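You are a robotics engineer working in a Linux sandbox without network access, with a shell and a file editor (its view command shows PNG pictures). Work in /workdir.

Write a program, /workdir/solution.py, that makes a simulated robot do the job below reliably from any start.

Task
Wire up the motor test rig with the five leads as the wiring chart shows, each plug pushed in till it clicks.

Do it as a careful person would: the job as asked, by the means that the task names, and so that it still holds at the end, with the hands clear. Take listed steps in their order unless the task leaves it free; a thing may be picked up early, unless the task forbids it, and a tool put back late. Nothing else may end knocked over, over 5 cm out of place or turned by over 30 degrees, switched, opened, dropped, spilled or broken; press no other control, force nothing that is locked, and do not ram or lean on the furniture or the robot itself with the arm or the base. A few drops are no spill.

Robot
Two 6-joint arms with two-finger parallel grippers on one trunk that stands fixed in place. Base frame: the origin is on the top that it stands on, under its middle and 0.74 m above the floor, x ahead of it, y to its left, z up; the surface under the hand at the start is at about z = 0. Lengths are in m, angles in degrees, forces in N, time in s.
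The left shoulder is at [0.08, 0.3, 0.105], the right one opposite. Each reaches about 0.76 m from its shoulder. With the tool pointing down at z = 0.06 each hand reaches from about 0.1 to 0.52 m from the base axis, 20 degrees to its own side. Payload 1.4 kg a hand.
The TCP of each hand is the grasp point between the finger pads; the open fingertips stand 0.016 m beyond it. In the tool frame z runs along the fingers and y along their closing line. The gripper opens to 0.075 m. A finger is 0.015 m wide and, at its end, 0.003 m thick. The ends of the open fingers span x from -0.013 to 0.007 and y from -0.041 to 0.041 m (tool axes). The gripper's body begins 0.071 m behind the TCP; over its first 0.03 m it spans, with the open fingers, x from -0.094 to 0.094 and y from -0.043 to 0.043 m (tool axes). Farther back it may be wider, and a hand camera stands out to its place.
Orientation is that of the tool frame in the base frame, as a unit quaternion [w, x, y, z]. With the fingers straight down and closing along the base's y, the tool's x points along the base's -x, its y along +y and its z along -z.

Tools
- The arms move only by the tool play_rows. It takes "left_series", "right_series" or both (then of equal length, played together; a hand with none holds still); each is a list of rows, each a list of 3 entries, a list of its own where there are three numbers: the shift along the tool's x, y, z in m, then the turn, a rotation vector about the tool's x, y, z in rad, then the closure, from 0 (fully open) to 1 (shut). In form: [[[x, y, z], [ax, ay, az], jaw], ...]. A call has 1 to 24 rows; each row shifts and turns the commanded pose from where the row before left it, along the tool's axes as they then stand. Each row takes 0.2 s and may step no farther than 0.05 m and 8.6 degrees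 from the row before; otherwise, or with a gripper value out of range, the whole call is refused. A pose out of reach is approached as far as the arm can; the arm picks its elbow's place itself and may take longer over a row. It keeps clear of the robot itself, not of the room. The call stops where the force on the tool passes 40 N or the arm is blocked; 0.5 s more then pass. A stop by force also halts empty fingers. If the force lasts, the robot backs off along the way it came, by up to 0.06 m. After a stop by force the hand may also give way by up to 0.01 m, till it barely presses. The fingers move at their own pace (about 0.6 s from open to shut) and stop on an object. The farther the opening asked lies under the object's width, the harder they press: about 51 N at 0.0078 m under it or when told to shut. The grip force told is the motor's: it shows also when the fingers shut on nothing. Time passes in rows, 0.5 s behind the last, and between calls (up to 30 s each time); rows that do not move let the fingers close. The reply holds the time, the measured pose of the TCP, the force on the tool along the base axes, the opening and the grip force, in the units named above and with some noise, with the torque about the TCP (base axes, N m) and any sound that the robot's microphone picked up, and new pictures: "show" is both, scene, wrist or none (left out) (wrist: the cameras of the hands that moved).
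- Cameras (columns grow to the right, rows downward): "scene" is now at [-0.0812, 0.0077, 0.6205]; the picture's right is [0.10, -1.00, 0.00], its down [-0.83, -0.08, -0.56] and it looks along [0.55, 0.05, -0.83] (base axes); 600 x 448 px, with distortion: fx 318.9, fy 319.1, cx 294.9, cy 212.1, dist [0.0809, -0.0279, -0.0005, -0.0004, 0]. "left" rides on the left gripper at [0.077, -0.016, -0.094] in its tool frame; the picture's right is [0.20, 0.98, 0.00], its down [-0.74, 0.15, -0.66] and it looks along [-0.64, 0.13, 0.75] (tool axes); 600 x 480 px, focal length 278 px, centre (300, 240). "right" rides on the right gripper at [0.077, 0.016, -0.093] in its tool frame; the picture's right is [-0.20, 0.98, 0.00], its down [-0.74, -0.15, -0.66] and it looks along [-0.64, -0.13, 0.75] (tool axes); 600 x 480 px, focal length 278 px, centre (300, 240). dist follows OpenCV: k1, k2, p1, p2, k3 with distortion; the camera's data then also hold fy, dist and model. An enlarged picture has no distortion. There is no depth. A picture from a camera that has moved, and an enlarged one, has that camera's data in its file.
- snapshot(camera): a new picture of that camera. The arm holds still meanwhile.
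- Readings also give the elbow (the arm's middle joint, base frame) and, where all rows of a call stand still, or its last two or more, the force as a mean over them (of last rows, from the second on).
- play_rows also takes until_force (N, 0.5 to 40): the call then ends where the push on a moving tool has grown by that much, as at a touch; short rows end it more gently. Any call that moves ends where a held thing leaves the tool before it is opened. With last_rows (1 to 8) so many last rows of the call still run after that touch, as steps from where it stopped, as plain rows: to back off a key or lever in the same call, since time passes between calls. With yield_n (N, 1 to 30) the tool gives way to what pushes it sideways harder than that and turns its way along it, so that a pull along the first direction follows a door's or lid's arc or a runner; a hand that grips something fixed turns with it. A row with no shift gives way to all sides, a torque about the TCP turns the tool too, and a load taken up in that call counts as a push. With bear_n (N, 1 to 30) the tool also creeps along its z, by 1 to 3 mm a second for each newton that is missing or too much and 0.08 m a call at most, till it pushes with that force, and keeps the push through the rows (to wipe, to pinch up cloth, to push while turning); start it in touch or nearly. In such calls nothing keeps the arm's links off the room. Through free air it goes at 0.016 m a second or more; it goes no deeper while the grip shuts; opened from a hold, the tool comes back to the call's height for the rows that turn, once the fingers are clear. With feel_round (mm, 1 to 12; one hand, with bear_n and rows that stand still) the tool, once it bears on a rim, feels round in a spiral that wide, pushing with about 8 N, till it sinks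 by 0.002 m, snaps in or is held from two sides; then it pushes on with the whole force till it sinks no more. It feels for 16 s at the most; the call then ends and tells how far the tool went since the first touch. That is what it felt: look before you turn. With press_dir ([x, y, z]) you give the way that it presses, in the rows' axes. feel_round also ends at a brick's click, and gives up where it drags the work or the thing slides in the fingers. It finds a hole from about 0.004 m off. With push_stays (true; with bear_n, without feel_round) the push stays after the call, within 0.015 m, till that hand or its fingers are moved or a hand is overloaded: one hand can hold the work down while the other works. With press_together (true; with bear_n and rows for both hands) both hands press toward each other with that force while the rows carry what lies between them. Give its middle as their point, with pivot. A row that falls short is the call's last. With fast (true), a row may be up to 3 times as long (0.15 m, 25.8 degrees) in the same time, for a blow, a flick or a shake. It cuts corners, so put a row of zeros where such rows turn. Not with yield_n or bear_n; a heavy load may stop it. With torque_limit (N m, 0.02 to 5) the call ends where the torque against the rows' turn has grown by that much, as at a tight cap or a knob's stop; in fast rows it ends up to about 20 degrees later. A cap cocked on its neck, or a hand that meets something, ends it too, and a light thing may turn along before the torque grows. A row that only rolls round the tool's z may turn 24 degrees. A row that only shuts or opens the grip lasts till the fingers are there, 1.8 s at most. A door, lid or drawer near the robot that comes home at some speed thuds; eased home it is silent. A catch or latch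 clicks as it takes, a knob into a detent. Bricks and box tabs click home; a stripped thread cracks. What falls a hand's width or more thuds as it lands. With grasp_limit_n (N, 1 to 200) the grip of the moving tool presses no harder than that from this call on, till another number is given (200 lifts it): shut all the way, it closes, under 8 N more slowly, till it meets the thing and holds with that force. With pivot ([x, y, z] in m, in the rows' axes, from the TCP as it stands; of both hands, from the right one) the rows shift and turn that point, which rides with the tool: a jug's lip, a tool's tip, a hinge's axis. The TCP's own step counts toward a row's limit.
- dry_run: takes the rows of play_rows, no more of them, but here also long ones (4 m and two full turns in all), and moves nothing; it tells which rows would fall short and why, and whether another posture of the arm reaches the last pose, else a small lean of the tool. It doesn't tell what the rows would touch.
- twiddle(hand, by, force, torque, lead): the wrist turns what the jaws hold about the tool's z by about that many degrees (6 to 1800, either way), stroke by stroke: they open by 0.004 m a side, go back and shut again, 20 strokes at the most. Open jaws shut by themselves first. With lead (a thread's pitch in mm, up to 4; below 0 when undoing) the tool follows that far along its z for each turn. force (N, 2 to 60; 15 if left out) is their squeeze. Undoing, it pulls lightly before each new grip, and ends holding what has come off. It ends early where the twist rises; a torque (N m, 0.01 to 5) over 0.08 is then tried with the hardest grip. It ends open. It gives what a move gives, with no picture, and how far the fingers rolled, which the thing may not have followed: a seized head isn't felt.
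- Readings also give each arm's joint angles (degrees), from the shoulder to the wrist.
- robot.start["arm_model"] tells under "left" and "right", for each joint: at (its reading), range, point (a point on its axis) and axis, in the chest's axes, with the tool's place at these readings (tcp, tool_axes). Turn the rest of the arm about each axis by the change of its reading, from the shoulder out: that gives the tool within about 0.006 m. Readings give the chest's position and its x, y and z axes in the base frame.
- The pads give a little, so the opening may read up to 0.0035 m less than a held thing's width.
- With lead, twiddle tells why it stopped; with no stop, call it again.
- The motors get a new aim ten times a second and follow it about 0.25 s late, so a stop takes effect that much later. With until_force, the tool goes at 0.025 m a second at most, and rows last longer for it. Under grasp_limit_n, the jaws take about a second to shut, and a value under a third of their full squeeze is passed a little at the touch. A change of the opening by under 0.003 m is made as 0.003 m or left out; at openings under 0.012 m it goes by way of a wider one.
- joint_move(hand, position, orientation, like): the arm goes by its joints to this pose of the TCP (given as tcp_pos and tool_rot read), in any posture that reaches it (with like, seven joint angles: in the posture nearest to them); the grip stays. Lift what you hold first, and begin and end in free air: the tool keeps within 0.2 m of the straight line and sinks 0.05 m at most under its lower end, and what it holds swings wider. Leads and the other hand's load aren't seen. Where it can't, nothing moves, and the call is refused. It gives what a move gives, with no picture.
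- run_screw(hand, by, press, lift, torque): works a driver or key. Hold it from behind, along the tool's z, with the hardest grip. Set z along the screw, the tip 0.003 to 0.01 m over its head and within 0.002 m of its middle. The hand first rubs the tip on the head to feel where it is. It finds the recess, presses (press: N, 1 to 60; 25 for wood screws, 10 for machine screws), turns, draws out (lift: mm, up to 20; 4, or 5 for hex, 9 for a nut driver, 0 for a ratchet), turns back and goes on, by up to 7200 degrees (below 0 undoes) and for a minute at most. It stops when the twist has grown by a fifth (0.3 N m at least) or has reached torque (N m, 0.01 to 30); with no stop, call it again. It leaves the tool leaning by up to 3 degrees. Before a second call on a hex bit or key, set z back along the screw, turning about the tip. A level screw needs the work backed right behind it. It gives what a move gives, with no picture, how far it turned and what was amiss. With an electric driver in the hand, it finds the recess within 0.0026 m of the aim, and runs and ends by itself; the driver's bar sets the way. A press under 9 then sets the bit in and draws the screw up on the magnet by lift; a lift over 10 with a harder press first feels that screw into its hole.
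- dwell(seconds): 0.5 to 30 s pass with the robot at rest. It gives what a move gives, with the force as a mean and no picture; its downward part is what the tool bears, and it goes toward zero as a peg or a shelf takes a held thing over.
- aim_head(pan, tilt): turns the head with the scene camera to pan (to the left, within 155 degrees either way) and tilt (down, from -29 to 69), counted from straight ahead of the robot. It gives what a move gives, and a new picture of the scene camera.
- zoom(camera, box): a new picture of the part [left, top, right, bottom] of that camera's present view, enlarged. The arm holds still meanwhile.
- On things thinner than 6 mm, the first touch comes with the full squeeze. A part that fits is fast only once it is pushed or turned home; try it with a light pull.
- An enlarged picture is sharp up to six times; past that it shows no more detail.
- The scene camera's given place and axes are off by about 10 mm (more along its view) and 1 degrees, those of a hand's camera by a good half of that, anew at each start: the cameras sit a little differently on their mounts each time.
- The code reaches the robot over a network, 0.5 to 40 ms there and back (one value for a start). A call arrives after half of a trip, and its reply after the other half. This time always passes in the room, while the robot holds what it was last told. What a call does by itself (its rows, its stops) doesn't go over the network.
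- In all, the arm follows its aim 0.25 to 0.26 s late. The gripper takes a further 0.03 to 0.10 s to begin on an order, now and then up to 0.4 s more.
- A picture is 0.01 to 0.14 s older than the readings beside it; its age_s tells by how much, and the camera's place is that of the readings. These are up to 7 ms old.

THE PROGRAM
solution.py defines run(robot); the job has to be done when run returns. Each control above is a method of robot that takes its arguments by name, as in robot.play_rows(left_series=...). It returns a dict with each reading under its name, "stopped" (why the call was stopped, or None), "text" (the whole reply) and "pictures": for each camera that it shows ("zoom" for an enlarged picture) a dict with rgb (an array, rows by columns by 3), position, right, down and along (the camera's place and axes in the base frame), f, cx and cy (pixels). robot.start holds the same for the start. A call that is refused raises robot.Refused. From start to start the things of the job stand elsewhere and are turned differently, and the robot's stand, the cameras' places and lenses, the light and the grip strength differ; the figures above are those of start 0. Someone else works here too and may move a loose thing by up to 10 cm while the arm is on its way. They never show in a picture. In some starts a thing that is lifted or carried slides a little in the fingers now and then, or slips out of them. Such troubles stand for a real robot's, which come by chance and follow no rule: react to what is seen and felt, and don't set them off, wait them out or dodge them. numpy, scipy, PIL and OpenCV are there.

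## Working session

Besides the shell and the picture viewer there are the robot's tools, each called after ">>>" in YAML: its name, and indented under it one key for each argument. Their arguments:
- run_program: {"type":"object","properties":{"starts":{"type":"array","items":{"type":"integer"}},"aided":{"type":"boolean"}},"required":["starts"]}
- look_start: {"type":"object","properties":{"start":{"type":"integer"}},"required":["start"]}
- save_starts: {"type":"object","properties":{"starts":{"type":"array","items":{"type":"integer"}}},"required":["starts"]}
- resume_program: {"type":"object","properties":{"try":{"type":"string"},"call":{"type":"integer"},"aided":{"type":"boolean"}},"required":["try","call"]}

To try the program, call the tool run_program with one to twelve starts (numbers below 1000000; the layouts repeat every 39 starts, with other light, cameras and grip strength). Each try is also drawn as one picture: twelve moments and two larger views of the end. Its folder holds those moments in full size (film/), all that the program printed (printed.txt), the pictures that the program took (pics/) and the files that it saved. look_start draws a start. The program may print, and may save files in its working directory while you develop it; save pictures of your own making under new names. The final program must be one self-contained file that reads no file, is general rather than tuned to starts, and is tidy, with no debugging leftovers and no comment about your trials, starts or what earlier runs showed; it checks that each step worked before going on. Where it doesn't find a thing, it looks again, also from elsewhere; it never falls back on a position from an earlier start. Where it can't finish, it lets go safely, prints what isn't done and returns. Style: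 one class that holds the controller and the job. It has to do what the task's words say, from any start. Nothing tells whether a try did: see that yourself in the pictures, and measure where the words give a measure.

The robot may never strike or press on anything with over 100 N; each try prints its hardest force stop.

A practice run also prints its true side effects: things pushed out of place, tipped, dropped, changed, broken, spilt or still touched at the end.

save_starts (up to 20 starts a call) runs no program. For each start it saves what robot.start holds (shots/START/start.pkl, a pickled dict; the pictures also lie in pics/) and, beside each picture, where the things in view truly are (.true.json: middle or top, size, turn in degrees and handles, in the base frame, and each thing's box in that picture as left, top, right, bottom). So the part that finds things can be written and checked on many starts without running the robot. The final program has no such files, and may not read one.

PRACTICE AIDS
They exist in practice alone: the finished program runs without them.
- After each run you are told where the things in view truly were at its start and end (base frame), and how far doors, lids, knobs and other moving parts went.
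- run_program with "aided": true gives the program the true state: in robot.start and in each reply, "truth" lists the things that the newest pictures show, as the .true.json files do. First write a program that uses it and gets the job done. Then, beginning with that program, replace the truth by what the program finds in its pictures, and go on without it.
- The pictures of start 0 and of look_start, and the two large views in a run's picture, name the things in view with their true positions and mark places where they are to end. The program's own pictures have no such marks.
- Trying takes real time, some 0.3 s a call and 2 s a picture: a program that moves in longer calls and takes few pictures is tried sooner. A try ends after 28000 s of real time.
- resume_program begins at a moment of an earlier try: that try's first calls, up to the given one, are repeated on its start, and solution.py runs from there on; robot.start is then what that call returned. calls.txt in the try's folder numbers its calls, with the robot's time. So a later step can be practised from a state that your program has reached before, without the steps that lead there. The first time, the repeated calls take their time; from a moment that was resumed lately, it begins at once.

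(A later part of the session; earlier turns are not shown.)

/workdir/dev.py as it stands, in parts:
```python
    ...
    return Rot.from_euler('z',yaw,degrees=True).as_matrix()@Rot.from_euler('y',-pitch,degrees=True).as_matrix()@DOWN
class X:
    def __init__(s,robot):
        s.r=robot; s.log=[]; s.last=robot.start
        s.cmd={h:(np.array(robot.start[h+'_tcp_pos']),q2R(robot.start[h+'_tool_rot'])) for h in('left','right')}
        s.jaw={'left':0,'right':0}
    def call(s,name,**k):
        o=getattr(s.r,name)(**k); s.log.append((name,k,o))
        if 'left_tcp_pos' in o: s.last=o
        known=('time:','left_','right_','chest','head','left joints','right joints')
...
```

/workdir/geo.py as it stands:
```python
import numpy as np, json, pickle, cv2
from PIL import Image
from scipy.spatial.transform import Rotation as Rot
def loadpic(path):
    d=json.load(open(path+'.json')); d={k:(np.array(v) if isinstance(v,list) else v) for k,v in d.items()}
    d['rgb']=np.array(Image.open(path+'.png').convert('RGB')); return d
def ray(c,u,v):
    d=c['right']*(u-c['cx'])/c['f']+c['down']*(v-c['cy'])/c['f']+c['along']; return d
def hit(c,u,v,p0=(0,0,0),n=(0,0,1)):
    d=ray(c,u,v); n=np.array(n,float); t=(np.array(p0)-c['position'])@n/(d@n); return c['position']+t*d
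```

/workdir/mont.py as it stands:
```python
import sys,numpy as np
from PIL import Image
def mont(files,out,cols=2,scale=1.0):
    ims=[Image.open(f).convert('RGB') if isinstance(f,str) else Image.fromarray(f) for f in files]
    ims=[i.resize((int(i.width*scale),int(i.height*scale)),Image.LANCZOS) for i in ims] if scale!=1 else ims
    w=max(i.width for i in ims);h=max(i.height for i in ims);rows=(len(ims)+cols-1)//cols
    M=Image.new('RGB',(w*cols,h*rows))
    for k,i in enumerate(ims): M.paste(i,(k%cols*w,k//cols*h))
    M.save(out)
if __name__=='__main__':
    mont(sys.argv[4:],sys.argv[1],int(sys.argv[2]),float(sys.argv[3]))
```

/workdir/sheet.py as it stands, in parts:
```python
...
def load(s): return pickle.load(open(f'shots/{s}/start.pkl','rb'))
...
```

```bash
cd /workdir; sed -i 's/^class X:/import builtins\n_f=None\ndef print(*a,**k):\n    global _f\n    if _f is None: _f=open("dev.txt","w")\n    builtins.print(*a,file=_f,flush=True,**k)\nclass X:/' dev.py; ls runs/006_start0/pics/*.png | xargs -n1 basename | tr '\n' ' '; python3 mont.py tmp/a.png 3 1 runs/006_start{2,19,23,28,32,11}/pics/002_zoom.png 2>&1 | tail -1
```

```text
000_left.png 000_right.png 000_scene.png 003_scene.png 004_zoom.png 005_zoom.png 006_zoom.png 007_zoom.png 008_zoom.png 009_zoom.png 010_zoom.png 011_zoom.png 012_left.png 013_zoom.png 014_left.png 015_zoom.png 018_left.png 019_zoom.png 020_left.png 021_zoom.png 023_left.png 025_zoom.png 026_left.png 027_zoom.png 029_right.png 031_zoom.png 032_right.png 033_zoom.png 035_right.png 036_zoom.png 037_right.png 039_zoom.png FileNotFoundError: [Errno 2] No such file or directory: 'runs/006_start2/pics/002_zoom.png'
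```

```bash
cd /workdir; python3 mont.py tmp/a.png 3 1 runs/006_start{2,19,23,28,32,11}/pics/004_zoom.png; python3 mont.py tmp/b.png 3 1 runs/006_start0/pics/{013,015,021,033}_zoom.png runs/006_start28/pics/{019,021}_zoom.png
```

```text
(no output)
```

View /workdir/tmp/a.png

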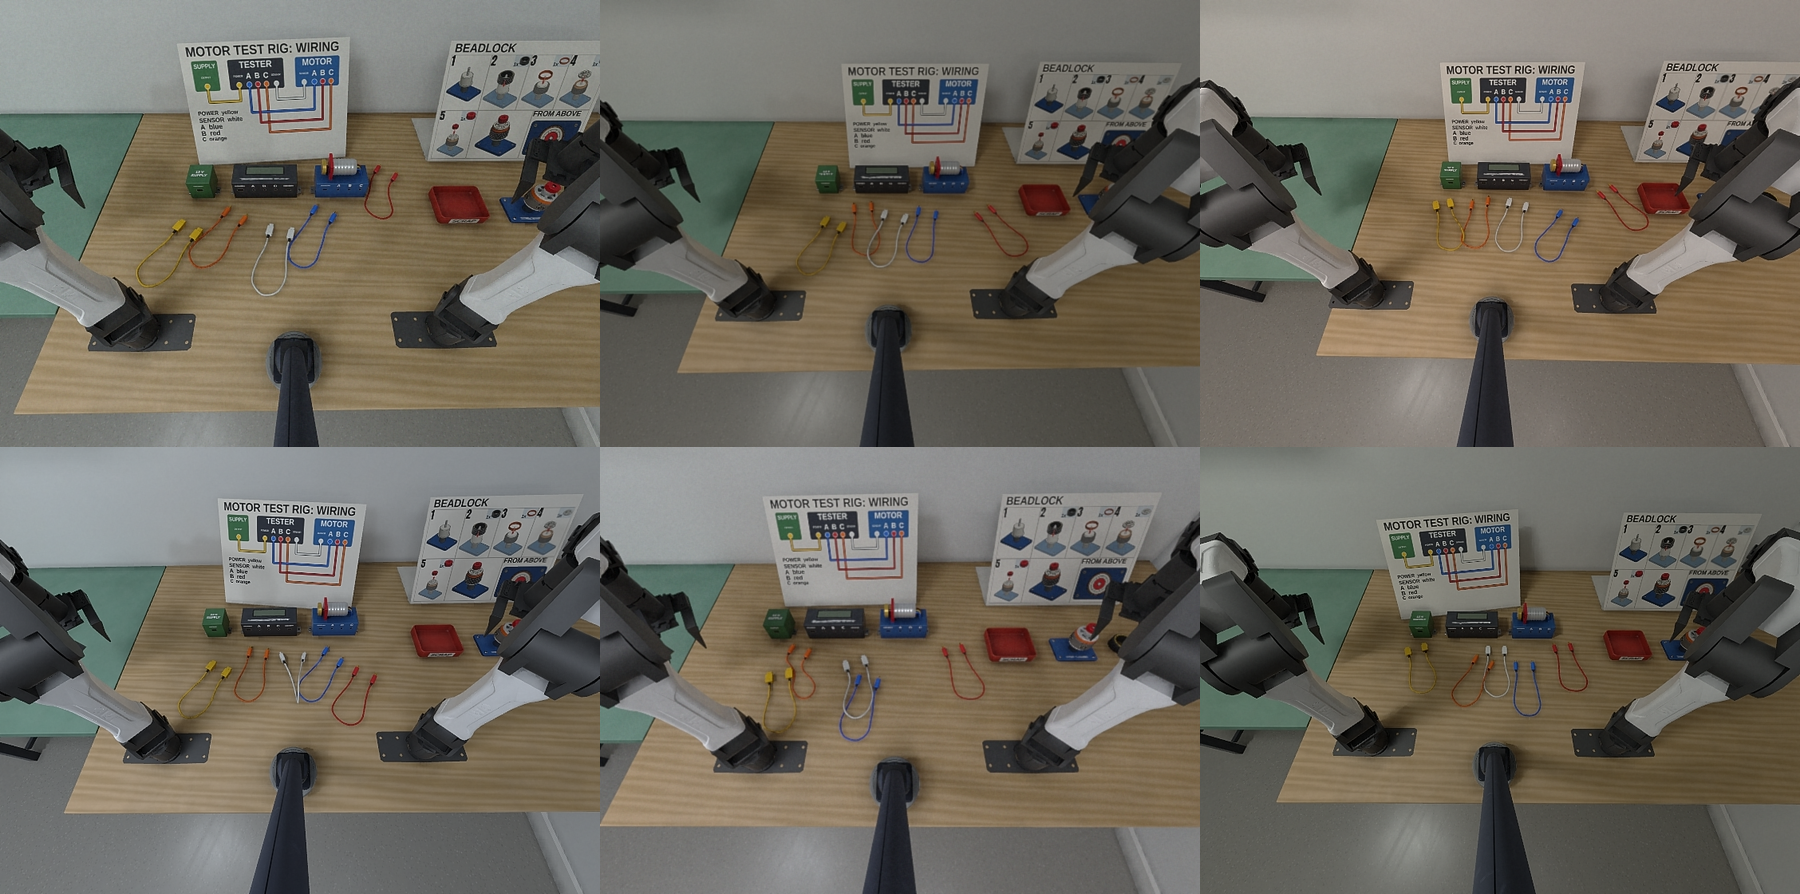

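View /workdir/tmp/b.png

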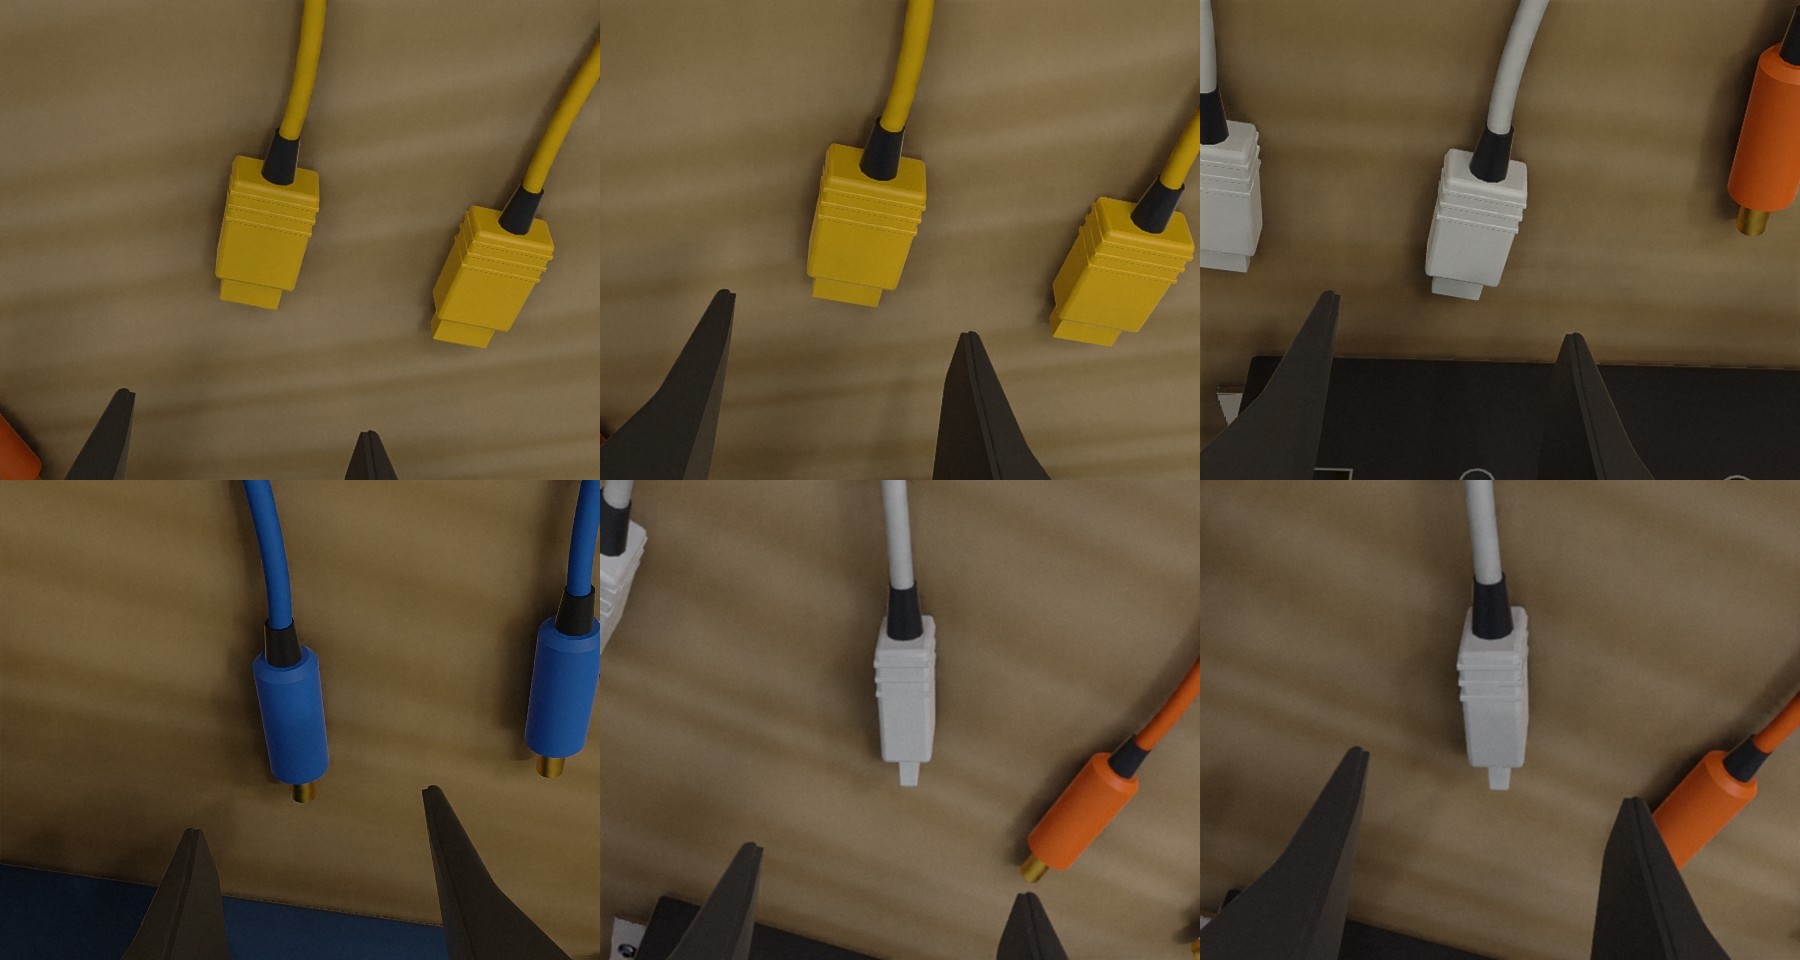

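```bash
cd /workdir
cat > vis0.py <<'E'
import numpy as np, cv2
from scipy.spatial.transform import Rotation as Rot
from geo import loadpic
def T_(R,p):
    T=np.eye(4);T[:3,:3]=R;T[:3,3]=p;return T
def inv(T): return T_(T[:3,:3].T,-T[:3,:3].T@T[:3,3])
def app(T,P): return np.asarray(P)@T[:3,:3].T+T[:3,3]
def ex(v): return T_(Rot.from_rotvec(v[3:]).as_matrix(),v[:3])
class View:
    def __init__(s,pic):
        s.rgb=pic['rgb'];s.f=pic['f'];s.c=np.array([pic['cx'],pic['cy']])-0.5
        s.T=T_(Rot.from_matrix(np.array([pic['right'],pic['down'],pic['along']]).T).as_matrix(),pic['position'])
    def px(s,P): return P[...,:2]/P[...,2:]*s.f+s.c
    def rect(s,M,ys,zs,img=None):
        Y,Z=np.meshgrid(ys,zs);uv=s.px(app(M,np.stack([0*Y,Y,Z],-1))).astype(np.float32)
        return cv2.remap(s.rgb if img is None else img,uv[...,0],uv[...,1],cv2.INTER_CUBIC)
E
python3 - <<'E'
from vis0 import *
from mont import mont
ims=[]
v=View(loadpic('runs/004_start0/pics/002_zoom'))
M=inv(v.T)@T_(np.eye(3),[0.3725,0.0627,0])
ims.append(v.rect(M,np.arange(0.09,-0.09,-0.0001),np.arange(0.065,-0.005,-0.0001)))
v=View(loadpic('runs/004_start0/pics/008_zoom'))
M=inv(v.T)@T_(np.eye(3),[0.39,0.055,0])
ims.append(v.rect(M,np.arange(0.09,-0.09,-0.0001),np.arange(0.065,-0.015,-0.0001)))
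mont(ims,'tmp/a.png',1,0.8)
E
```

```text
(no output)
```

View /workdir/tmp/a.png

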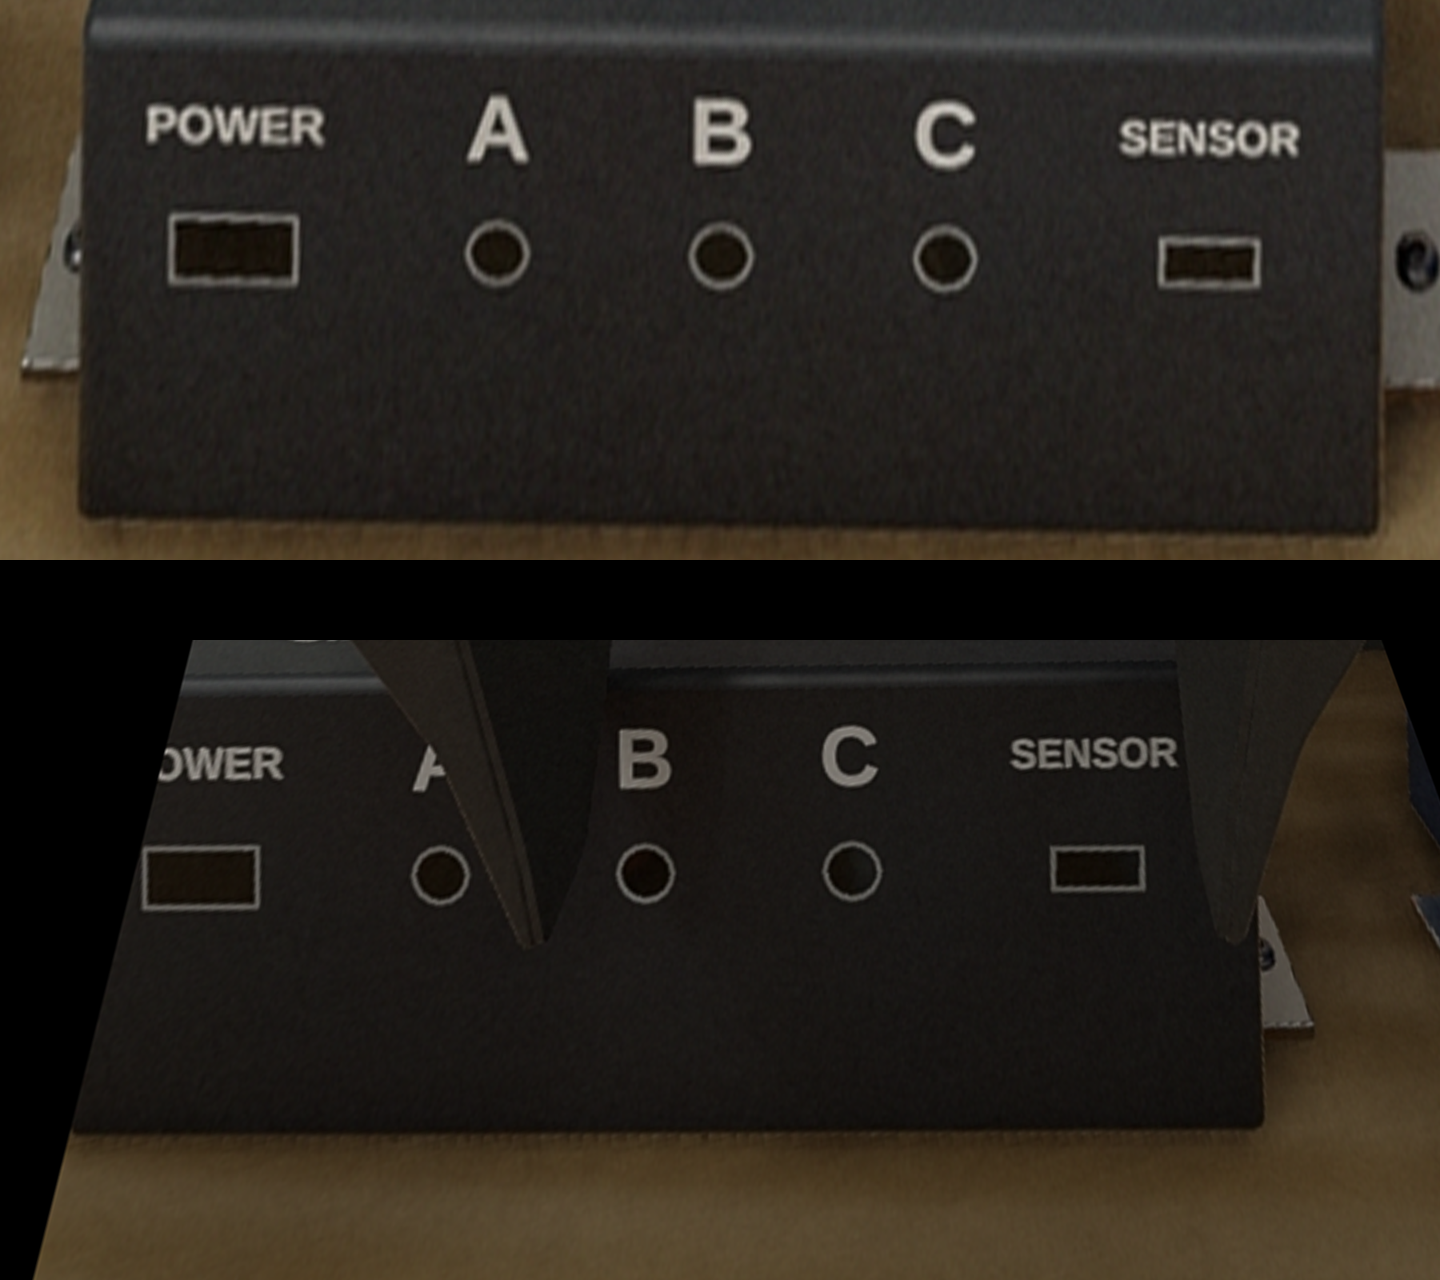

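```bash
cd /workdir; cat > vis.py <<'E'
import itertools
from types import SimpleNamespace as Record
import cv2
import numpy as np
from scipy.spatial.transform import Rotation

MM = 0.001
DEG = np.pi / 180
SOCKET_Z = 33 * MM
RIMS = {"round": (3.65 * MM, 3.65 * MM), "power": (7.85 * MM, 4.3 * MM), "sensor": (6.1 * MM, 3.0 * MM)}
RIM_WIDTH = 0.7 * MM
SOCKETS = {
    "supply OUTPUT": (164.6 * MM, "power", "yellow"),
    "tester POWER": (61 * MM, "power", "yellow"),
    "tester A": (28 * MM, "round", "blue"),
    "tester B": (0 * MM, "round", "red"),
    "tester C": (-28 * MM, "round", "orange"),
    "tester SENSOR": (-61 * MM, "sensor", "white"),
    "motor SENSOR": (-152.8 * MM, "sensor", "white"),
    "motor A": (-186.7 * MM, "round", "blue"),
    "motor B": (-214.7 * MM, "round", "red"),
    "motor C": (-242.7 * MM, "round", "orange"),
}
BOXES = ((135 * MM, 194 * MM), (-82 * MM, 82 * MM), (-260 * MM, -130 * MM))
FOOT = (0.0, 0.0)


def pose(rot=np.eye(3), pos=(0, 0, 0)):
    out = np.eye(4)
    out[:3, :3], out[:3, 3] = rot, pos
    return out


def inverse(t):
    return pose(t[:3, :3].T, -t[:3, :3].T @ t[:3, 3])


def apply(t, points):
    return np.asarray(points, float) @ t[:3, :3].T + t[:3, 3]


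def turn(vector):
    return Rotation.from_rotvec(vector).as_matrix()


def turn_of(rot):
    return Rotation.from_matrix(rot).as_rotvec()


def unit(v):
    return v / np.maximum(np.linalg.norm(v, axis=-1, keepdims=True), 1e-12)


def make_view(picture):
    axes = np.array([picture["right"], picture["down"], picture["along"]]).T
    return Record(rgb=picture["rgb"].astype(np.float32), f=picture["f"],
                  centre=np.array([picture["cx"], picture["cy"]]) - 0.5,
                  read=pose(Rotation.from_matrix(axes).as_matrix(), picture["position"]))


def project(view, points):
    return points[..., :2] / np.maximum(points[..., 2:], 0.01) * view.f + view.centre


def in_picture(view, uv, margin=0.0):
    height, width = view.rgb.shape[:2]
    return (uv >= margin).all(-1) & (uv <= np.array([width, height]) - 1 - margin).all(-1)


def sample(image, uv, border=cv2.BORDER_REPLICATE):
    uv = np.clip(uv, -2000, 4000).astype(np.float32)
    return cv2.remap(image, uv[..., 0], uv[..., 1], cv2.INTER_LINEAR, borderMode=border)


def best_peak(response, offsets):
    """Place (between samples) and height of each row's highest response."""
    rows = np.arange(len(response))
    k = np.clip(response.argmax(1), 1, response.shape[1] - 2)
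    a, b, c = response[rows, k - 1], response[rows, k], response[rows, k + 1]
    shift = np.clip(0.5 * (a - c) / np.minimum(a - 2 * b + c, -1e-6), -1, 1)
    return offsets[k] + shift * (offsets[1] - offsets[0]), np.where((b >= a) & (b >= c), b, 0.0)


def nudged(start, pivot, delta):
    rot = turn(delta[3:])
    return start @ pose(rot, pivot + delta[:3] - rot @ pivot)


def solve_pose(marks, start, pivot, sigma, delta, tolerance):
    """Robust least squares for a small change of a pose, held back by a prior."""
    for _ in range(4):
        normal = np.diag(1 / sigma ** 2)
        rhs = -delta / sigma ** 2
        now = nudged(start, pivot, delta)
        for m in marks:
            seen = m.to_camera @ now
            cam = apply(seen, m.points)
            m.miss = ((m.found - project(m.view, cam)) * m.normals).sum(1)
            depth = cam[:, 2:]
            grad = np.hstack([m.normals, -(m.normals * cam[:, :2] / depth).sum(1, keepdims=True)])
            grad = grad * m.view.f / depth @ seen[:3, :3]
            jac = np.hstack([grad, np.cross(m.points - pivot, grad)])
            jac[:, :3] = jac[:, :3] @ turn(delta[3:]).T
            weight = m.weight / (1 + (m.miss / tolerance) ** 2) ** 2
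            normal += jac.T @ (jac * weight[:, None])
            rhs += jac.T @ (weight * m.miss)
        delta = delta + np.linalg.solve(normal, rhs)
    return delta, np.linalg.inv(normal)


def rim_outline(kind):
    """Points along a socket's bright rim in the (y, z) plane, and the tangents there."""
    a, b = RIMS[kind]
    if kind == "round":
        angle = np.arange(20) * np.pi / 10
        ring = np.stack([np.cos(angle), np.sin(angle)], 1)
        return a * ring, ring[:, ::-1] * [-1, 1]
    long = [(y, side * b) for side in (-1, 1) for y in np.linspace(-a + 1.5 * MM, a - 1.5 * MM, 7)]
    short = [(side * a, z) for side in (-1, 1) for z in np.linspace(-b + 1.5 * MM, b - 1.5 * MM, 4)]
    return np.array(long + short), np.array([(1.0, 0.0)] * len(long) + [(0.0, 1.0)] * len(short))


def rim_candidates(view, to_camera, reach):
    """Rim-like spots on the plane where the rig's front is thought to be: (y, z, kind, score)."""
    step = 0.4 * MM
    ys = np.arange(-0.26 - reach, 0.19 + reach, step)
    zs = np.arange(SOCKET_Z - reach, SOCKET_Z + reach, step)
    y, z = np.meshgrid(ys, zs)
    uv = project(view, apply(to_camera, np.stack([0 * y, y, z], -1)))
    flat = cv2.GaussianBlur(sample(view.rgb.min(2), uv), (0, 0), 0.7)
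    inside = in_picture(view, uv, 4)
    found = []
    for kind, (a, b) in RIMS.items():
        best = np.zeros_like(flat)
        for sy, sz in ((1, 1), (0.9, 0.86), (1.1, 1.14)):
            ny, nz = int((a + 3 * MM) / step), int((b + 2.6 * MM) / step)
            ty, tz = np.meshgrid(np.arange(-ny, ny + 1) * step / sy, np.arange(-nz, nz + 1) * step / sz)
            away = np.hypot(ty, tz) - a if kind == "round" else np.maximum(abs(ty) - a, abs(tz) - b)
            template = np.exp(-0.5 * (away / (0.55 * MM)) ** 2) - 0.15 * (away < 0)
            score = cv2.matchTemplate(flat, template.astype(np.float32), cv2.TM_CCOEFF_NORMED)
            best = np.maximum(best, np.pad(score, ((nz, nz), (ny, ny))))
        spread = cv2.blur(flat ** 2, (21, 15)) - cv2.blur(flat, (21, 15)) ** 2
        peaks = (best > 0.5) & (best == cv2.dilate(best, np.ones((21, 21)))) & inside & (spread > 9)
        found += [(ys[c], zs[r], kind, best[r, c]) for r, c in zip(*np.nonzero(peaks))]
    return sorted(found, key=lambda c: -c[3])[:24]


def match_rims(view, to_camera, reach):
    """The best assignment of rim candidates to sockets, as point marks for solve_pose."""
    spots = rim_candidates(view, to_camera, reach)
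    if len(spots) < 2:
        return None
    place = np.array([complex(c[0], c[1]) for c in spots])
    score = np.array([c[3] for c in spots])
    model = np.array([complex(s[0], SOCKET_Z) for s in SOCKETS.values()])
    alike = np.array([[s[1] == c[2] for c in spots] for s in SOCKETS.values()])
    pairs = np.argwhere(alike & (abs(model[:, None] - place) < 1.4 * reach))
    best, chosen = 0.0, None
    for (i, a), (j, b) in itertools.combinations(pairs, 2):
        if i == j or abs(model[i] - model[j]) > 0.16:
            continue
        gain = (place[b] - place[a]) / (model[j] - model[i])
        if not 0.8 < abs(gain) < 1.25 or abs(np.angle(gain)) > 10 * DEG:
            continue
        off = abs((place[a] + gain * (model - model[i]))[:, None] - place)
        far = np.minimum(abs(model - model[i]), abs(model - model[j]))
        off = np.where(alike, off / (2 * MM + 0.06 * far)[:, None], 9)
        nearest = off.argmin(1)
        hit = off.min(1) < 1
        total = ((score[nearest] - 0.3) * (1 - 0.3 * off.min(1) ** 2))[hit].sum()
        total -= 0.15 * (abs(place[a] - model[i]) / reach) ** 2
        if total > best:
            best, chosen = total, (model[hit], place[nearest[hit]])
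    if chosen is None:
        return None
    points, spots = (np.stack([0 * c.real, c.real, c.imag], 1) for c in chosen)
    return Record(view=view, points=np.repeat(points, 2, 0), normals=np.tile(np.eye(2), (len(points), 1)),
                  found=np.repeat(project(view, apply(to_camera, spots)), 2, 0), weight=np.ones(2 * len(points)))


def rig_marks(view, to_camera, search):
    """Measures the sockets' rims and the boxes' lower edges near where they are expected."""
    points, tangents, owner = [], [], []
    for index, (y, kind, _) in enumerate(SOCKETS.values()):
        outline, tangent = rim_outline(kind)
        points.append(np.pad(outline + [y, SOCKET_Z], ((0, 0), (1, 0))))
        tangents.append(np.pad(tangent, ((0, 0), (1, 0))))
        owner += [index] * len(outline)
    for low, high in BOXES:
        ys = np.arange(low + 5 * MM, high - 5 * MM, 4 * MM)
        points.append(np.array([(FOOT[0], y, FOOT[1]) for y in ys]))
        tangents.append(np.tile([0.0, 1.0, 0.0], (len(ys), 1)))
        owner += [-1] * len(ys)
    points, tangents, owner = np.vstack(points), np.vstack(tangents), np.array(owner)
    cam = apply(to_camera, points)
    uv = project(view, cam)
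    keep = in_picture(view, uv, 5) & (cam[:, 2] > 0.04)
    if keep.sum() < 8:
        return None
    points, tangents, owner, cam, uv = (a[keep] for a in (points, tangents, owner, cam, uv))
    normals = unit(project(view, apply(to_camera, points + MM * tangents)) - uv)[:, ::-1] * [-1, 1]
    below = project(view, apply(to_camera, points - [0, 0, MM])) - uv
    normals *= np.where((normals * below).sum(1) < 0, -1, 1)[:, None]
    scale = view.f / np.median(cam[:, 2])
    width = max(1.5, 0.9 * RIM_WIDTH * scale)
    offsets = np.linspace(-1, 1, 25) * max(search * scale, 1.5)
    line = uv[:, None] + offsets[:, None] * normals[:, None]
    aside = normals[:, None] * width
    pale = cv2.GaussianBlur(view.rgb.min(2), (0, 0), 0.4 * width)
    red = cv2.GaussianBlur(np.log(view.rgb[..., 0] + 20), (0, 0), 0.8)
    middle, before, after = (sample(pale, line + k * aside) for k in (0, -1, 1))
    ridge = (middle - 0.5 * (before + after)) / (middle + 15)
    ridge = np.where(middle > np.maximum(before, after), ridge, 0)
    step = sample(red, line + normals[:, None]) - sample(red, line - normals[:, None])
    offset, strength = best_peak(np.where(owner[:, None] >= 0, ridge, step), offsets)
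    good = strength > np.where(owner >= 0, 0.08, 0.12)
    for index in range(len(SOCKETS)):
        if good[owner == index].sum() < 8:
            good[owner == index] = False
    return Record(view=view, points=points, normals=normals, found=uv + offset[:, None] * normals,
                  weight=good * np.where(owner >= 0, 4.0, 1.0), owner=owner)


def fit_rig(views, start, pivot, sigma, reach):
    """Pose of the rig in the frame in which the views' places are read."""
    delta, marks = np.zeros(6), []
    for view in views if reach else []:
        matched = match_rims(view, inverse(view.read) @ start, reach)
        if matched is not None:
            matched.to_camera = inverse(view.read)
            marks.append(matched)
    if reach and not marks:
        return None
    for tolerance in (300, 10, 3) if marks else ():
        delta, _ = solve_pose(marks, start, pivot, sigma, delta, tolerance)
    for search, tolerance in ((2.5 * MM, 4), (1.5 * MM, 2), (1.2 * MM, 1), (0.8 * MM, 0.8)):
        marks = []
        for view in views:
            measured = rig_marks(view, inverse(view.read) @ nudged(start, pivot, delta), search)
            if measured is not None:
                measured.to_camera = inverse(view.read)
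                marks.append(measured)
        delta, spread = solve_pose(marks, start, pivot, sigma, delta, tolerance)
    agree = np.zeros(len(SOCKETS))
    for m in marks:
        fits = (m.weight > 0) & (abs(m.miss) < 0.8) & (m.owner >= 0)
        agree = np.maximum(agree, np.bincount(m.owner[fits], minlength=len(SOCKETS)) / 20)
    return Record(pose=nudged(start, pivot, delta), agree=agree, spread=spread, marks=marks, delta=delta)
E
cat > t_rig.py <<'E'
from vis import *
from geo import loadpic
import pickle,time,glob
np.set_printoptions(precision=2,suppress=True,linewidth=200)
res={}
for s,y0 in ((0,0.055),(2,0.055),(11,0.055),(15,0.055),(19,0.0),(23,-0.045),(28,0.055),(32,0.155)):
    P=f'runs/006_start{s}/pics/'
    vs=[make_view(loadpic(P+f'{k:03d}_zoom')) for k in (8,9,10,11)]
    t=time.time()
    r=fit_rig(vs,pose(pos=(0.39,y0,0)),np.zeros(3),np.array([.05,.05,.01,.02,.02,.1]),0.05)
    print(s,'scene',r.pose[:3,3]*1000,turn_of(r.pose[:3,:3])/DEG,r.agree,'%.2f'%(time.time()-t))
    res[s,'scene']=r
    rig=pose(turn([0,0,turn_of(r.pose[:3,:3])[2]]),[*r.pose[:2,3],0])
    for n in ('012_left','018_left','020_left','023_left','025_zoom','026_left','027_zoom','029_right','032_right','035_right','036_zoom','037_right','039_zoom'):
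        fs=glob.glob(P+n[:3]+'_*.png')
        if not fs: print('missing',n); continue
        v=make_view(loadpic(fs[0][:-4])); t=time.time()
        tcp=apply(v.read,[0,-0.02,0.12])
        q=fit_rig([v],rig,apply(inverse(rig),tcp),np.array([.015,.015,.015,.07,.07,.07]),0.045)
        if q is None: print('   ',n,None); continue
        res[s,n]=q
        if s in(0,23): print('   ',n,q.delta[:3]*1000,q.delta[3:]/DEG,q.agree,np.sqrt(np.diag(q.spread))*[1e3,1e3,1e3,57,57,57],'%.2f'%(time.time()-t))
pickle.dump(res,open('tmp/rig.pkl','wb'))
E
python3 t_rig.py
```

```text
0 scene [371.48  64.53   0.6 ] [ 0.16  0.77 -0.5 ] [1.  1.1 1.  1.  1.  1.1 1.1 1.  1.  1. ] 0.69
    012_left [26.58 -2.36 -1.36] [-1.73  4.04 -0.71] [0.   0.   0.   1.   1.   1.05 1.   1.   0.   0.  ] [3.53 1.39 1.31 0.21 0.83 0.33] 0.16
    018_left [27.4   1.62 -3.18] [-1.59  2.93 -0.67] [0.9  1.1  1.   0.45 1.   0.65 1.1  1.   1.   0.  ] [0.17 0.1  0.2  0.03 0.24 0.03] 0.15
    020_left [26.34  1.16 -2.63] [-1.58  3.99 -0.74] [0.4 1.  1.  0.  1.  0.6 1.  1.  0.5 0. ] [0.08 0.09 0.22 0.03 0.28 0.04] 0.16
    023_left [27.29  2.35  0.06] [-1.47  5.17 -0.8 ] [1.05 0.   1.   1.   1.   0.8  0.8  0.   0.   0.  ] [0.13 0.11 0.41 0.04 0.38 0.05] 0.16
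    025_zoom [26.9   2.53 -0.14] [-1.39  4.88 -1.  ] [0.   0.   1.   0.95 0.75 0.55 0.   0.   0.   0.  ] [0.32 0.44 0.32 0.19 0.34 0.41] 0.16
    026_left [28.07  1.53 -1.79] [-1.91  4.94 -1.01] [0.75 0.   1.   1.   0.7  0.   0.   0.   0.   0.  ] [0.36 0.3  0.48 0.1  0.42 0.19] 0.15
    027_zoom None
    029_right [30.96  5.74 -0.88] [-0.25  1.84 -5.09] [0.   1.05 1.   1.   1.   1.1  1.1  1.   0.35 1.  ] [0.37 0.14 0.39 0.07 0.31 0.08] 0.15
    032_right [30.12  6.53 -0.34] [-0.14  2.74 -5.04] [0.   0.95 1.   1.   1.   1.05 1.1  1.   0.   1.  ] [0.26 0.1  0.36 0.05 0.35 0.07] 0.15
    035_right [33.68  1.5   1.89] [ 0.23  3.53 -5.31] [0.   0.   0.   0.   1.   1.05 1.   1.   1.   1.  ] [0.28 0.2  0.45 0.07 0.42 0.12] 0.16
    036_zoom [33.84  1.45  1.2 ] [-0.02  3.14 -5.31] [0.   0.   0.   0.   0.   0.   0.75 0.85 1.   1.  ] [0.22 0.37 0.31 0.16 0.31 0.32] 0.14
    037_right [32.84  3.42  4.3 ] [ 0.68  3.33 -5.1 ] [0.   0.95 0.6  0.   1.   1.   0.   1.   1.   1.  ] [0.16 0.15 0.43 0.04 0.38 0.06] 0.16
    039_zoom [34.6   2.49  3.54] [ 1.31  3.74 -4.29] [0.   0.   0.55 0.   0.9  0.75 0.   0.   0.   0.  ] [0.65 0.43 0.34 0.19 0.36 0.35] 0.15
2 scene [367.82  78.11  -3.74] [-0.11  1.61  0.48] [1.1 1.1 1.  1.  1.  1.1 1.1 1.  1.  1. ] 0.62
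    027_zoom None
11 scene [405.33  67.34 -18.45] [-0.02  1.17 -0.42] [1.1 1.1 1.  1.  1.  1.1 1.1 1.  1.  1. ] 0.58
    012_left None
    027_zoom None
15 scene [386.7   91.96   0.92] [-0.2   0.81  1.18] [1.1 1.1 1.  1.  1.  1.1 1.1 1.  1.  1. ] 0.66
missing 023_left
    027_zoom None
missing 029_right
missing 035_right
19 scene [386.73  36.51  -4.92] [0.42 0.94 0.33] [1.1 1.1 1.  1.  1.  1.1 1.1 1.  1.  1. ] 0.62
    027_zoom None
23 scene [398.6  -31.57  -1.99] [-0.34  0.23 -1.19] [1.1 1.1 1.  1.  1.  1.1 1.1 1.  1.  1. ] 0.66
    012_left [-0.81  2.86  4.46] [-3.01  0.97  0.12] [0.   0.75 0.65 0.   0.   0.   0.   0.   0.   0.  ] [3.42 1.62 2.07 0.88 0.67 1.  ] 0.15
    018_left [-2.53 -3.69 10.53] [-2.19  0.92  1.55] [0.85 1.   1.   1.   1.   0.6  1.05 1.   1.   0.  ] [0.19 0.11 0.34 0.03 0.25 0.03] 0.16
    020_left [-2.87 -4.   12.47] [-2.23  2.26  1.65] [0.   0.75 0.5  0.7  1.   0.   0.95 1.   0.6  0.  ] [0.18 0.15 0.41 0.05 0.3  0.07] 0.16
    023_left [-4.08 -1.73 14.28] [-1.88  2.83  2.18] [0.  0.8 0.  0.  1.  0.8 0.  0.  0.  0. ] [0.87 0.61 0.83 0.18 0.54 0.37] 0.16
    025_zoom None
    026_left None
    027_zoom None
    029_right [-10.96   7.74  14.23] [0.44 2.17 1.34] [0.   0.   0.   0.   0.   0.   0.75 1.   1.   0.  ] [0.74 3.07 1.18 0.72 0.53 1.09] 0.14
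    032_right [-12.11   9.53  17.93] [-0.11  3.69  0.61] [0.   0.   0.   0.   0.   0.   0.75 0.95 0.   0.  ] [1.18 4.39 1.59 0.83 0.68 1.82] 0.14
    035_right [-17.09   1.53  14.07] [1.01 3.43 1.86] [0.   0.   1.   1.   0.   0.85 0.95 0.   0.   1.  ] [0.13 0.2  0.58 0.04 0.36 0.07] 0.14
    036_zoom [-17.     1.67  13.6 ] [0.98 3.38 1.82] [0.   0.   0.   0.   0.   0.75 0.7  0.   0.   0.  ] [0.31 0.76 0.45 0.22 0.32 0.41] 0.14
    037_right [-18.48   0.24  15.08] [0.82 3.5  1.44] [0.75 0.75 1.   1.   1.   0.   1.1  1.   0.   0.  ] [0.14 0.1  0.5  0.03 0.32 0.03] 0.15
    039_zoom [-18.49   0.44  15.56] [0.53 3.83 1.38] [0.   0.75 0.7  0.85 0.9  0.   0.   0.   0.   0.  ] [0.26 0.48 0.38 0.14 0.26 0.28] 0.16
28 scene [398.51  71.69  -1.03] [-1.41  0.69 -0.14] [1.1 1.1 1.  1.  1.  1.1 1.1 1.  1.  1. ] 0.61
    027_zoom None
32 scene [384.29 168.7    8.32] [-1.    0.47 -0.28] [0.9 1.1 1.  1.  1.  1.1 1.1 1.  1.  1. ] 0.65
    036_zoom None
```

```bash
cd /workdir; cat > t_ba.py <<'E'
from vis import *
import vis,pickle
from scipy.optimize import least_squares
from scipy.sparse import lil_matrix
np.set_printoptions(precision=2,suppress=True,linewidth=200)
res=pickle.load(open('tmp/rig.pkl','rb'))
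S=list(SOCKETS.values()); kinds=list(RIMS)
obs=[]
keys=[k for k,r in res.items() if (r.agree>0.7).sum()>=3]
for i,k in enumerate(keys):
    r=res[k]
    for m in r.marks:
        g=(m.weight>0)&(abs(m.miss)<1.5)&((m.owner<0)|(r.agree[m.owner]>0.6))
        obs.append((i,m,g,r.pose))
ky=np.array([kinds.index(s[1]) for s in S]); y0=np.array([s[0] for s in S]); R0=np.array(list(RIMS.values()))
# params: dy10, dx10(plane), dz, rims6, footx
def f(p):
    dy=p[:10].copy(); dy[3]=0; dy[1]=-dy[5]; dy[5]=0; dy[1]=0
    out=[]
    for i,m,g,T in obs:
        P=m.points[g].copy(); o=m.owner[g]; s=o>=0; oo=o[s]
        c=np.stack([y0[oo],np.full(len(oo),SOCKET_Z)],1)
        P[s,1:]=c+(P[s,1:]-c)*(1+p[13:19].reshape(3,2)[ky[oo]]/R0[ky[oo]]*MM)
        P[s,1]+=dy[oo]*MM; P[s,2]+=p[12]*MM
        P[P[:,1]>0.11,0]+=p[10]*MM; P[P[:,1]<-0.11,0]+=p[11]*MM
        P[~s,0]+=p[19]*MM
        d=p[20+6*i:26+6*i]*[MM,MM,MM,DEG,DEG,DEG]
        cam=apply(m.to_camera@nudged(T,np.zeros(3),d),P)
        out.append(((m.found[g]-project(m.view,cam))*m.normals[g]).sum(1))
    return np.concatenate(out)
n=20+6*len(keys); J=lil_matrix((len(f(np.zeros(n))),n),dtype=int); a=0
for i,m,g,T in obs: J[a:a+g.sum(),:20]=1; J[a:a+g.sum(),20+6*i:26+6*i]=1; a+=g.sum()
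r=least_squares(f,np.zeros(n),jac_sparsity=J,loss='cauchy',f_scale=0.3,max_nfev=60,x_scale='jac',tr_options=dict(atol=1e-10,btol=1e-10,maxiter=2000))
p=r.x;print(len(keys),'y',y0*1000+p[:10],'dx',p[10:12],'z',33+p[12],'rims',R0*1000+p[13:19].reshape(3,2),'foot',p[19],'mad',np.median(abs(r.fun)),np.median(abs(f(np.zeros(n)))))
for i,k in enumerate(keys):
    if k[1]=='scene': print(k,turn_of(res[k].pose[:3,:3])/DEG+p[23+6*i:26+6*i],res[k].pose[:3,3]*1000+p[20+6*i:23+6*i])
E
time python3 t_ba.py
```

```text
79 y [ 164.18   61.     28.      0.    -28.02  -61.   -152.87 -186.82 -214.72 -242.63] dx [-0.06  0.02] z 33.258165390114904 rims [[3.55 3.43]
 [7.79 3.85]
 [5.95 2.6 ]] foot 0.038200209968014306 mad 0.11713683984137056 0.24756345181383868
(0, 'scene') [ 0.3   0.84 -0.4 ] [371.17  64.59   0.75]
(2, 'scene') [0.01 1.69 0.56] [367.52  78.17  -3.64]
(11, 'scene') [ 0.15  1.25 -0.3 ] [405.01  67.42 -18.32]
(15, 'scene') [-0.06  0.9   1.29] [386.41  92.03   1.02]
(19, 'scene') [0.59 0.93 0.45] [386.35  36.6   -4.63]
(23, 'scene') [-0.13  0.26 -1.03] [398.08 -31.43  -1.6 ]
(28, 'scene') [-1.28  0.75 -0.03] [398.21  71.75  -0.91]
(32, 'scene') [-0.91  0.57 -0.23] [384.14 168.75   8.25]
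real	0m21.154s
user	0m26.790s
sys	0m0.727s
```

```bash
cd /workdir; python3 - <<'E'
import re
s=open('vis.py').read()
s=s.replace('SOCKET_Z = 33 * MM','SOCKET_Z = 34.5 * MM').replace('(3.65 * MM, 3.65 * MM), "power": (7.85 * MM, 4.3 * MM), "sensor": (6.1 * MM, 3.0 * MM)','(3.55 * MM, 3.55 * MM), "power": (7.8 * MM, 3.9 * MM), "sensor": (5.95 * MM, 2.65 * MM)')
s=s.replace('164.6','164.2').replace('-152.8','-152.9').replace('-186.7','-186.8').replace('FOOT = (0.0, 0.0)','FOOT = (0.6 * MM, 0.6 * MM)')
open('vis.py','w').write(s)
E
python3 t_rig.py | head -14; python3 t_ba.py; sed -i 's/^keys=.*/keys=[k for k,r in res.items() if (r.agree>0.7).sum()>=3 and k[1]!="scene"]/' t_ba.py;  python3 t_ba.py
```

```text
0 scene [371.09  64.62  -0.43] [ 0.36  0.87 -0.36] [1.1 1.1 1.  1.  1.  1.1 1.1 1.  1.  1. ] 0.69
    012_left [26.08 -2.2  -4.12] [-1.67  3.11 -0.76] [0.   0.   0.   1.   1.   1.1  1.05 1.   0.   0.  ] [3.34 1.36 1.29 0.21 0.75 0.32] 0.16
    018_left [27.48  1.46 -4.66] [-1.54  2.77 -0.76] [1.1  1.1  1.   0.45 1.   0.7  1.1  1.   1.   0.  ] [0.15 0.09 0.18 0.03 0.22 0.03] 0.16
    020_left [26.51  1.02 -4.35] [-1.54  3.57 -0.82] [0.4 1.1 1.  0.  1.  0.7 1.1 1.  0.5 0. ] [0.08 0.09 0.2  0.03 0.26 0.04] 0.16
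    023_left [27.4   2.21 -2.35] [-1.48  4.2  -0.86] [1.1 0.  1.  1.  1.  0.9 1.1 0.  0.  0. ] [0.12 0.1  0.37 0.03 0.34 0.05] 0.16
    025_zoom [27.43  2.13 -2.33] [-1.44  4.24 -0.76] [0.  0.  1.  1.  1.  0.9 0.  0.  0.  0. ] [0.29 0.39 0.26 0.18 0.27 0.36] 0.15
    026_left [27.93  1.46 -3.67] [-1.73  4.04 -0.98] [1.1 0.  1.  1.  0.7 0.  0.  0.  0.  0. ] [0.34 0.28 0.43 0.1  0.37 0.18] 0.16
    027_zoom None
    029_right [30.58  5.78 -2.61] [-0.27  1.53 -5.25] [0.   1.05 1.   1.   1.   1.1  1.1  1.   0.35 1.  ] [0.35 0.14 0.37 0.06 0.29 0.08] 0.16
    032_right [26.   -0.29 -2.56] [ 3.59 -0.21  1.11] [0.   0.   0.   0.   0.55 0.   0.6  1.   0.   1.  ] [0.37 0.22 0.61 0.1  0.61 0.15] 0.15
    035_right [33.2   1.69 -0.6 ] [ 0.14  2.45 -5.55] [0.  0.  0.  0.4 1.  1.1 1.1 1.  1.  1. ] [0.26 0.17 0.4  0.06 0.37 0.1 ] 0.15
    036_zoom [33.08  1.33 -0.95] [ 0.26  2.09 -5.26] [0.  0.  0.  0.  0.  0.  1.1 1.  1.  1. ] [0.2  0.35 0.26 0.15 0.26 0.3 ] 0.15
    037_right [32.8   3.47  1.73] [ 0.63  2.31 -5.25] [0.   1.1  0.65 0.   1.   1.1  0.   1.   1.   1.  ] [0.14 0.14 0.37 0.04 0.34 0.06] 0.15
    039_zoom [33.31  3.16  1.59] [ 0.77  2.45 -4.98] [0.   0.   0.65 0.   1.   1.1  0.   0.   0.   0.  ] [0.59 0.37 0.27 0.18 0.31 0.31] 0.16
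84 y [ 164.1    61.     28.      0.    -28.01  -61.   -152.9  -186.83 -214.77 -242.71] dx [-0.05  0.01] z 33.04330457956698 rims [[3.55 3.45]
 [7.79 3.85]
 [5.95 2.6 ]] foot 0.021051605823753577 mad 0.11373895241943248 0.12713392550573704
(0, 'scene') [ 0.39  0.94 -0.34] [371.03  64.64  -0.44]
(2, 'scene') [0.09 1.78 0.63] [367.39  78.21  -4.87]
(11, 'scene') [ 0.21  1.32 -0.25] [404.92  67.45 -19.57]
(15, 'scene') [0.02 0.98 1.35] [386.3   92.06  -0.21]
(19, 'scene') [0.67 1.02 0.52] [386.22  36.65  -5.82]
(23, 'scene') [-0.05  0.31 -0.97] [397.92 -31.37  -2.73]
(28, 'scene') [-1.21  0.81  0.02] [398.15  71.76  -2.2 ]
(32, 'scene') [-0.84  0.66 -0.16] [384.15 168.81   6.87]
76 y [ 163.95   61.     28.      0.    -28.01  -61.   -152.93 -186.86 -214.8  -242.76] dx [-0.08 -0.  ] z 33.021863890263475 rims [[3.56 3.44]
 [7.78 3.84]
 [5.94 2.58]] foot -0.06039889537647185 mad 0.1270096624494656 0.1452087348021054
```

```bash
cd /workdir; cat > t_col.py <<'E'
from vis import *
import pickle,json
from PIL import Image
np.set_printoptions(precision=2,suppress=True,linewidth=200)
out={}
W=[]
def feats(rgb):
    l=np.log(rgb.astype(np.float32)+6); return np.stack([l[...,0]-l[...,1],l[...,2]-l[...,1],l.max(-1)],-1)
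for s in range(39):
    d=pickle.load(open(f'shots/{s}/start.pkl','rb'))
    for cam in ('left','right','scene'):
        rgb=d['pictures'][cam]['rgb'];F=feats(rgb)
        T=json.load(open(f'shots/{s}/pics/000_{cam}.true.json'))['things']
        reg=F[:200] if cam!='scene' else F[230:330,180:420]
        m=(reg[...,0]>0.05)&(reg[...,0]<0.5)&(reg[...,1]<-0.15)&(reg[...,1]>-1.0)
        w=np.median(reg[m],0);W.append(w)
        out.setdefault('wood',[]).append(reg[m][::200]-w)
        for t in T:
            if 'plug' in t['name'] and 'box' in t:
                l,tp,r,b=t['box']
                if min(r-l,b-tp)<(6 if cam=='scene' else 18) or (cam!='scene' and tp<2): continue
                x,y=(l+r)//2,(tp+b)//2
                out.setdefault(t['name'][:-5]+('S' if cam=='scene' else 'H'),[]).append((np.median(F[y-1:y+2,x-1:x+2].reshape(-1,3),0)-w)[None])
print('wood abs',np.percentile(W,[0,10,50,90,100],axis=0).T)
for k in sorted(out):
    a=np.vstack(out[k]);print(k,len(a),*np.percentile(a,[2,15,50,85,98],axis=0).T)
E
python3 t_col.py
```

```text
wood abs [[ 0.08  0.12  0.16  0.21  0.25]
 [-0.43 -0.34 -0.29 -0.24 -0.2 ]
 [ 4.71  4.82  4.96  5.13  5.39]]
blueS 59 [-0.92 -0.87 -0.82 -0.73 -0.65] [0.82 0.87 0.9  0.93 0.95] [-0.09 -0.03  0.07  0.14  0.28]
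orangeH 1 [0.54 0.54 0.54 0.54 0.54] [-0.62 -0.62 -0.62 -0.62 -0.62] [0.25 0.25 0.25 0.25 0.25]
orangeS 58 [0.52 0.55 0.57 0.62 0.65] [-0.74 -0.69 -0.61 -0.54 -0.49] [-0.07 -0.01  0.05  0.15  0.23]
redH 23 [0.68 0.82 1.09 1.16 1.25] [0.29 0.31 0.32 0.35 0.37] [0.08 0.14 0.2  0.27 0.3 ]
redS 69 [0.85 0.92 1.06 1.15 1.21] [0.16 0.21 0.26 0.3  0.34] [-0.12 -0.05  0.01  0.08  0.11]
whiteS 70 [-0.17 -0.17 -0.16 -0.15 -0.14] [0.23 0.24 0.26 0.28 0.31] [-0.    0.09  0.17  0.22  0.27]
wood 35371 [-0.03 -0.01  0.    0.02  0.08] [-0.14 -0.06 -0.    0.04  0.07] [-0.87 -0.24  0.    0.07  0.13]
yellowH 7 [0.05 0.06 0.07 0.08 0.08] [-1.29 -1.28 -1.22 -1.11 -1.04] [0.22 0.25 0.27 0.27 0.27]
yellowS 78 [0.04 0.05 0.06 0.07 0.08] [-1.48 -1.38 -1.27 -1.13 -1.06] [0.02 0.07 0.2  0.26 0.32]
```

```bash
cd /workdir; python3 - <<'E'
from PIL import Image
import numpy as np
from mont import mont
def crop(f,b,k=3): return np.array(Image.open(f).convert('RGB').crop(b).resize(((b[2]-b[0])*k,(b[3]-b[1])*k),Image.BICUBIC))
ims=[crop('runs/006_start0/pics/015_zoom.png',(190,100,350,320)),crop('runs/006_start0/pics/021_zoom.png',(200,95,360,315)),crop('runs/006_start28/pics/021_zoom.png',(215,90,375,310)),crop('runs/006_start0/pics/033_zoom.png',(210,120,370,340))]
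mont([np.clip(i*1.4,0,255).astype(np.uint8) for i in ims],'tmp/a.png',4)
E
```

```text
(no output)
```

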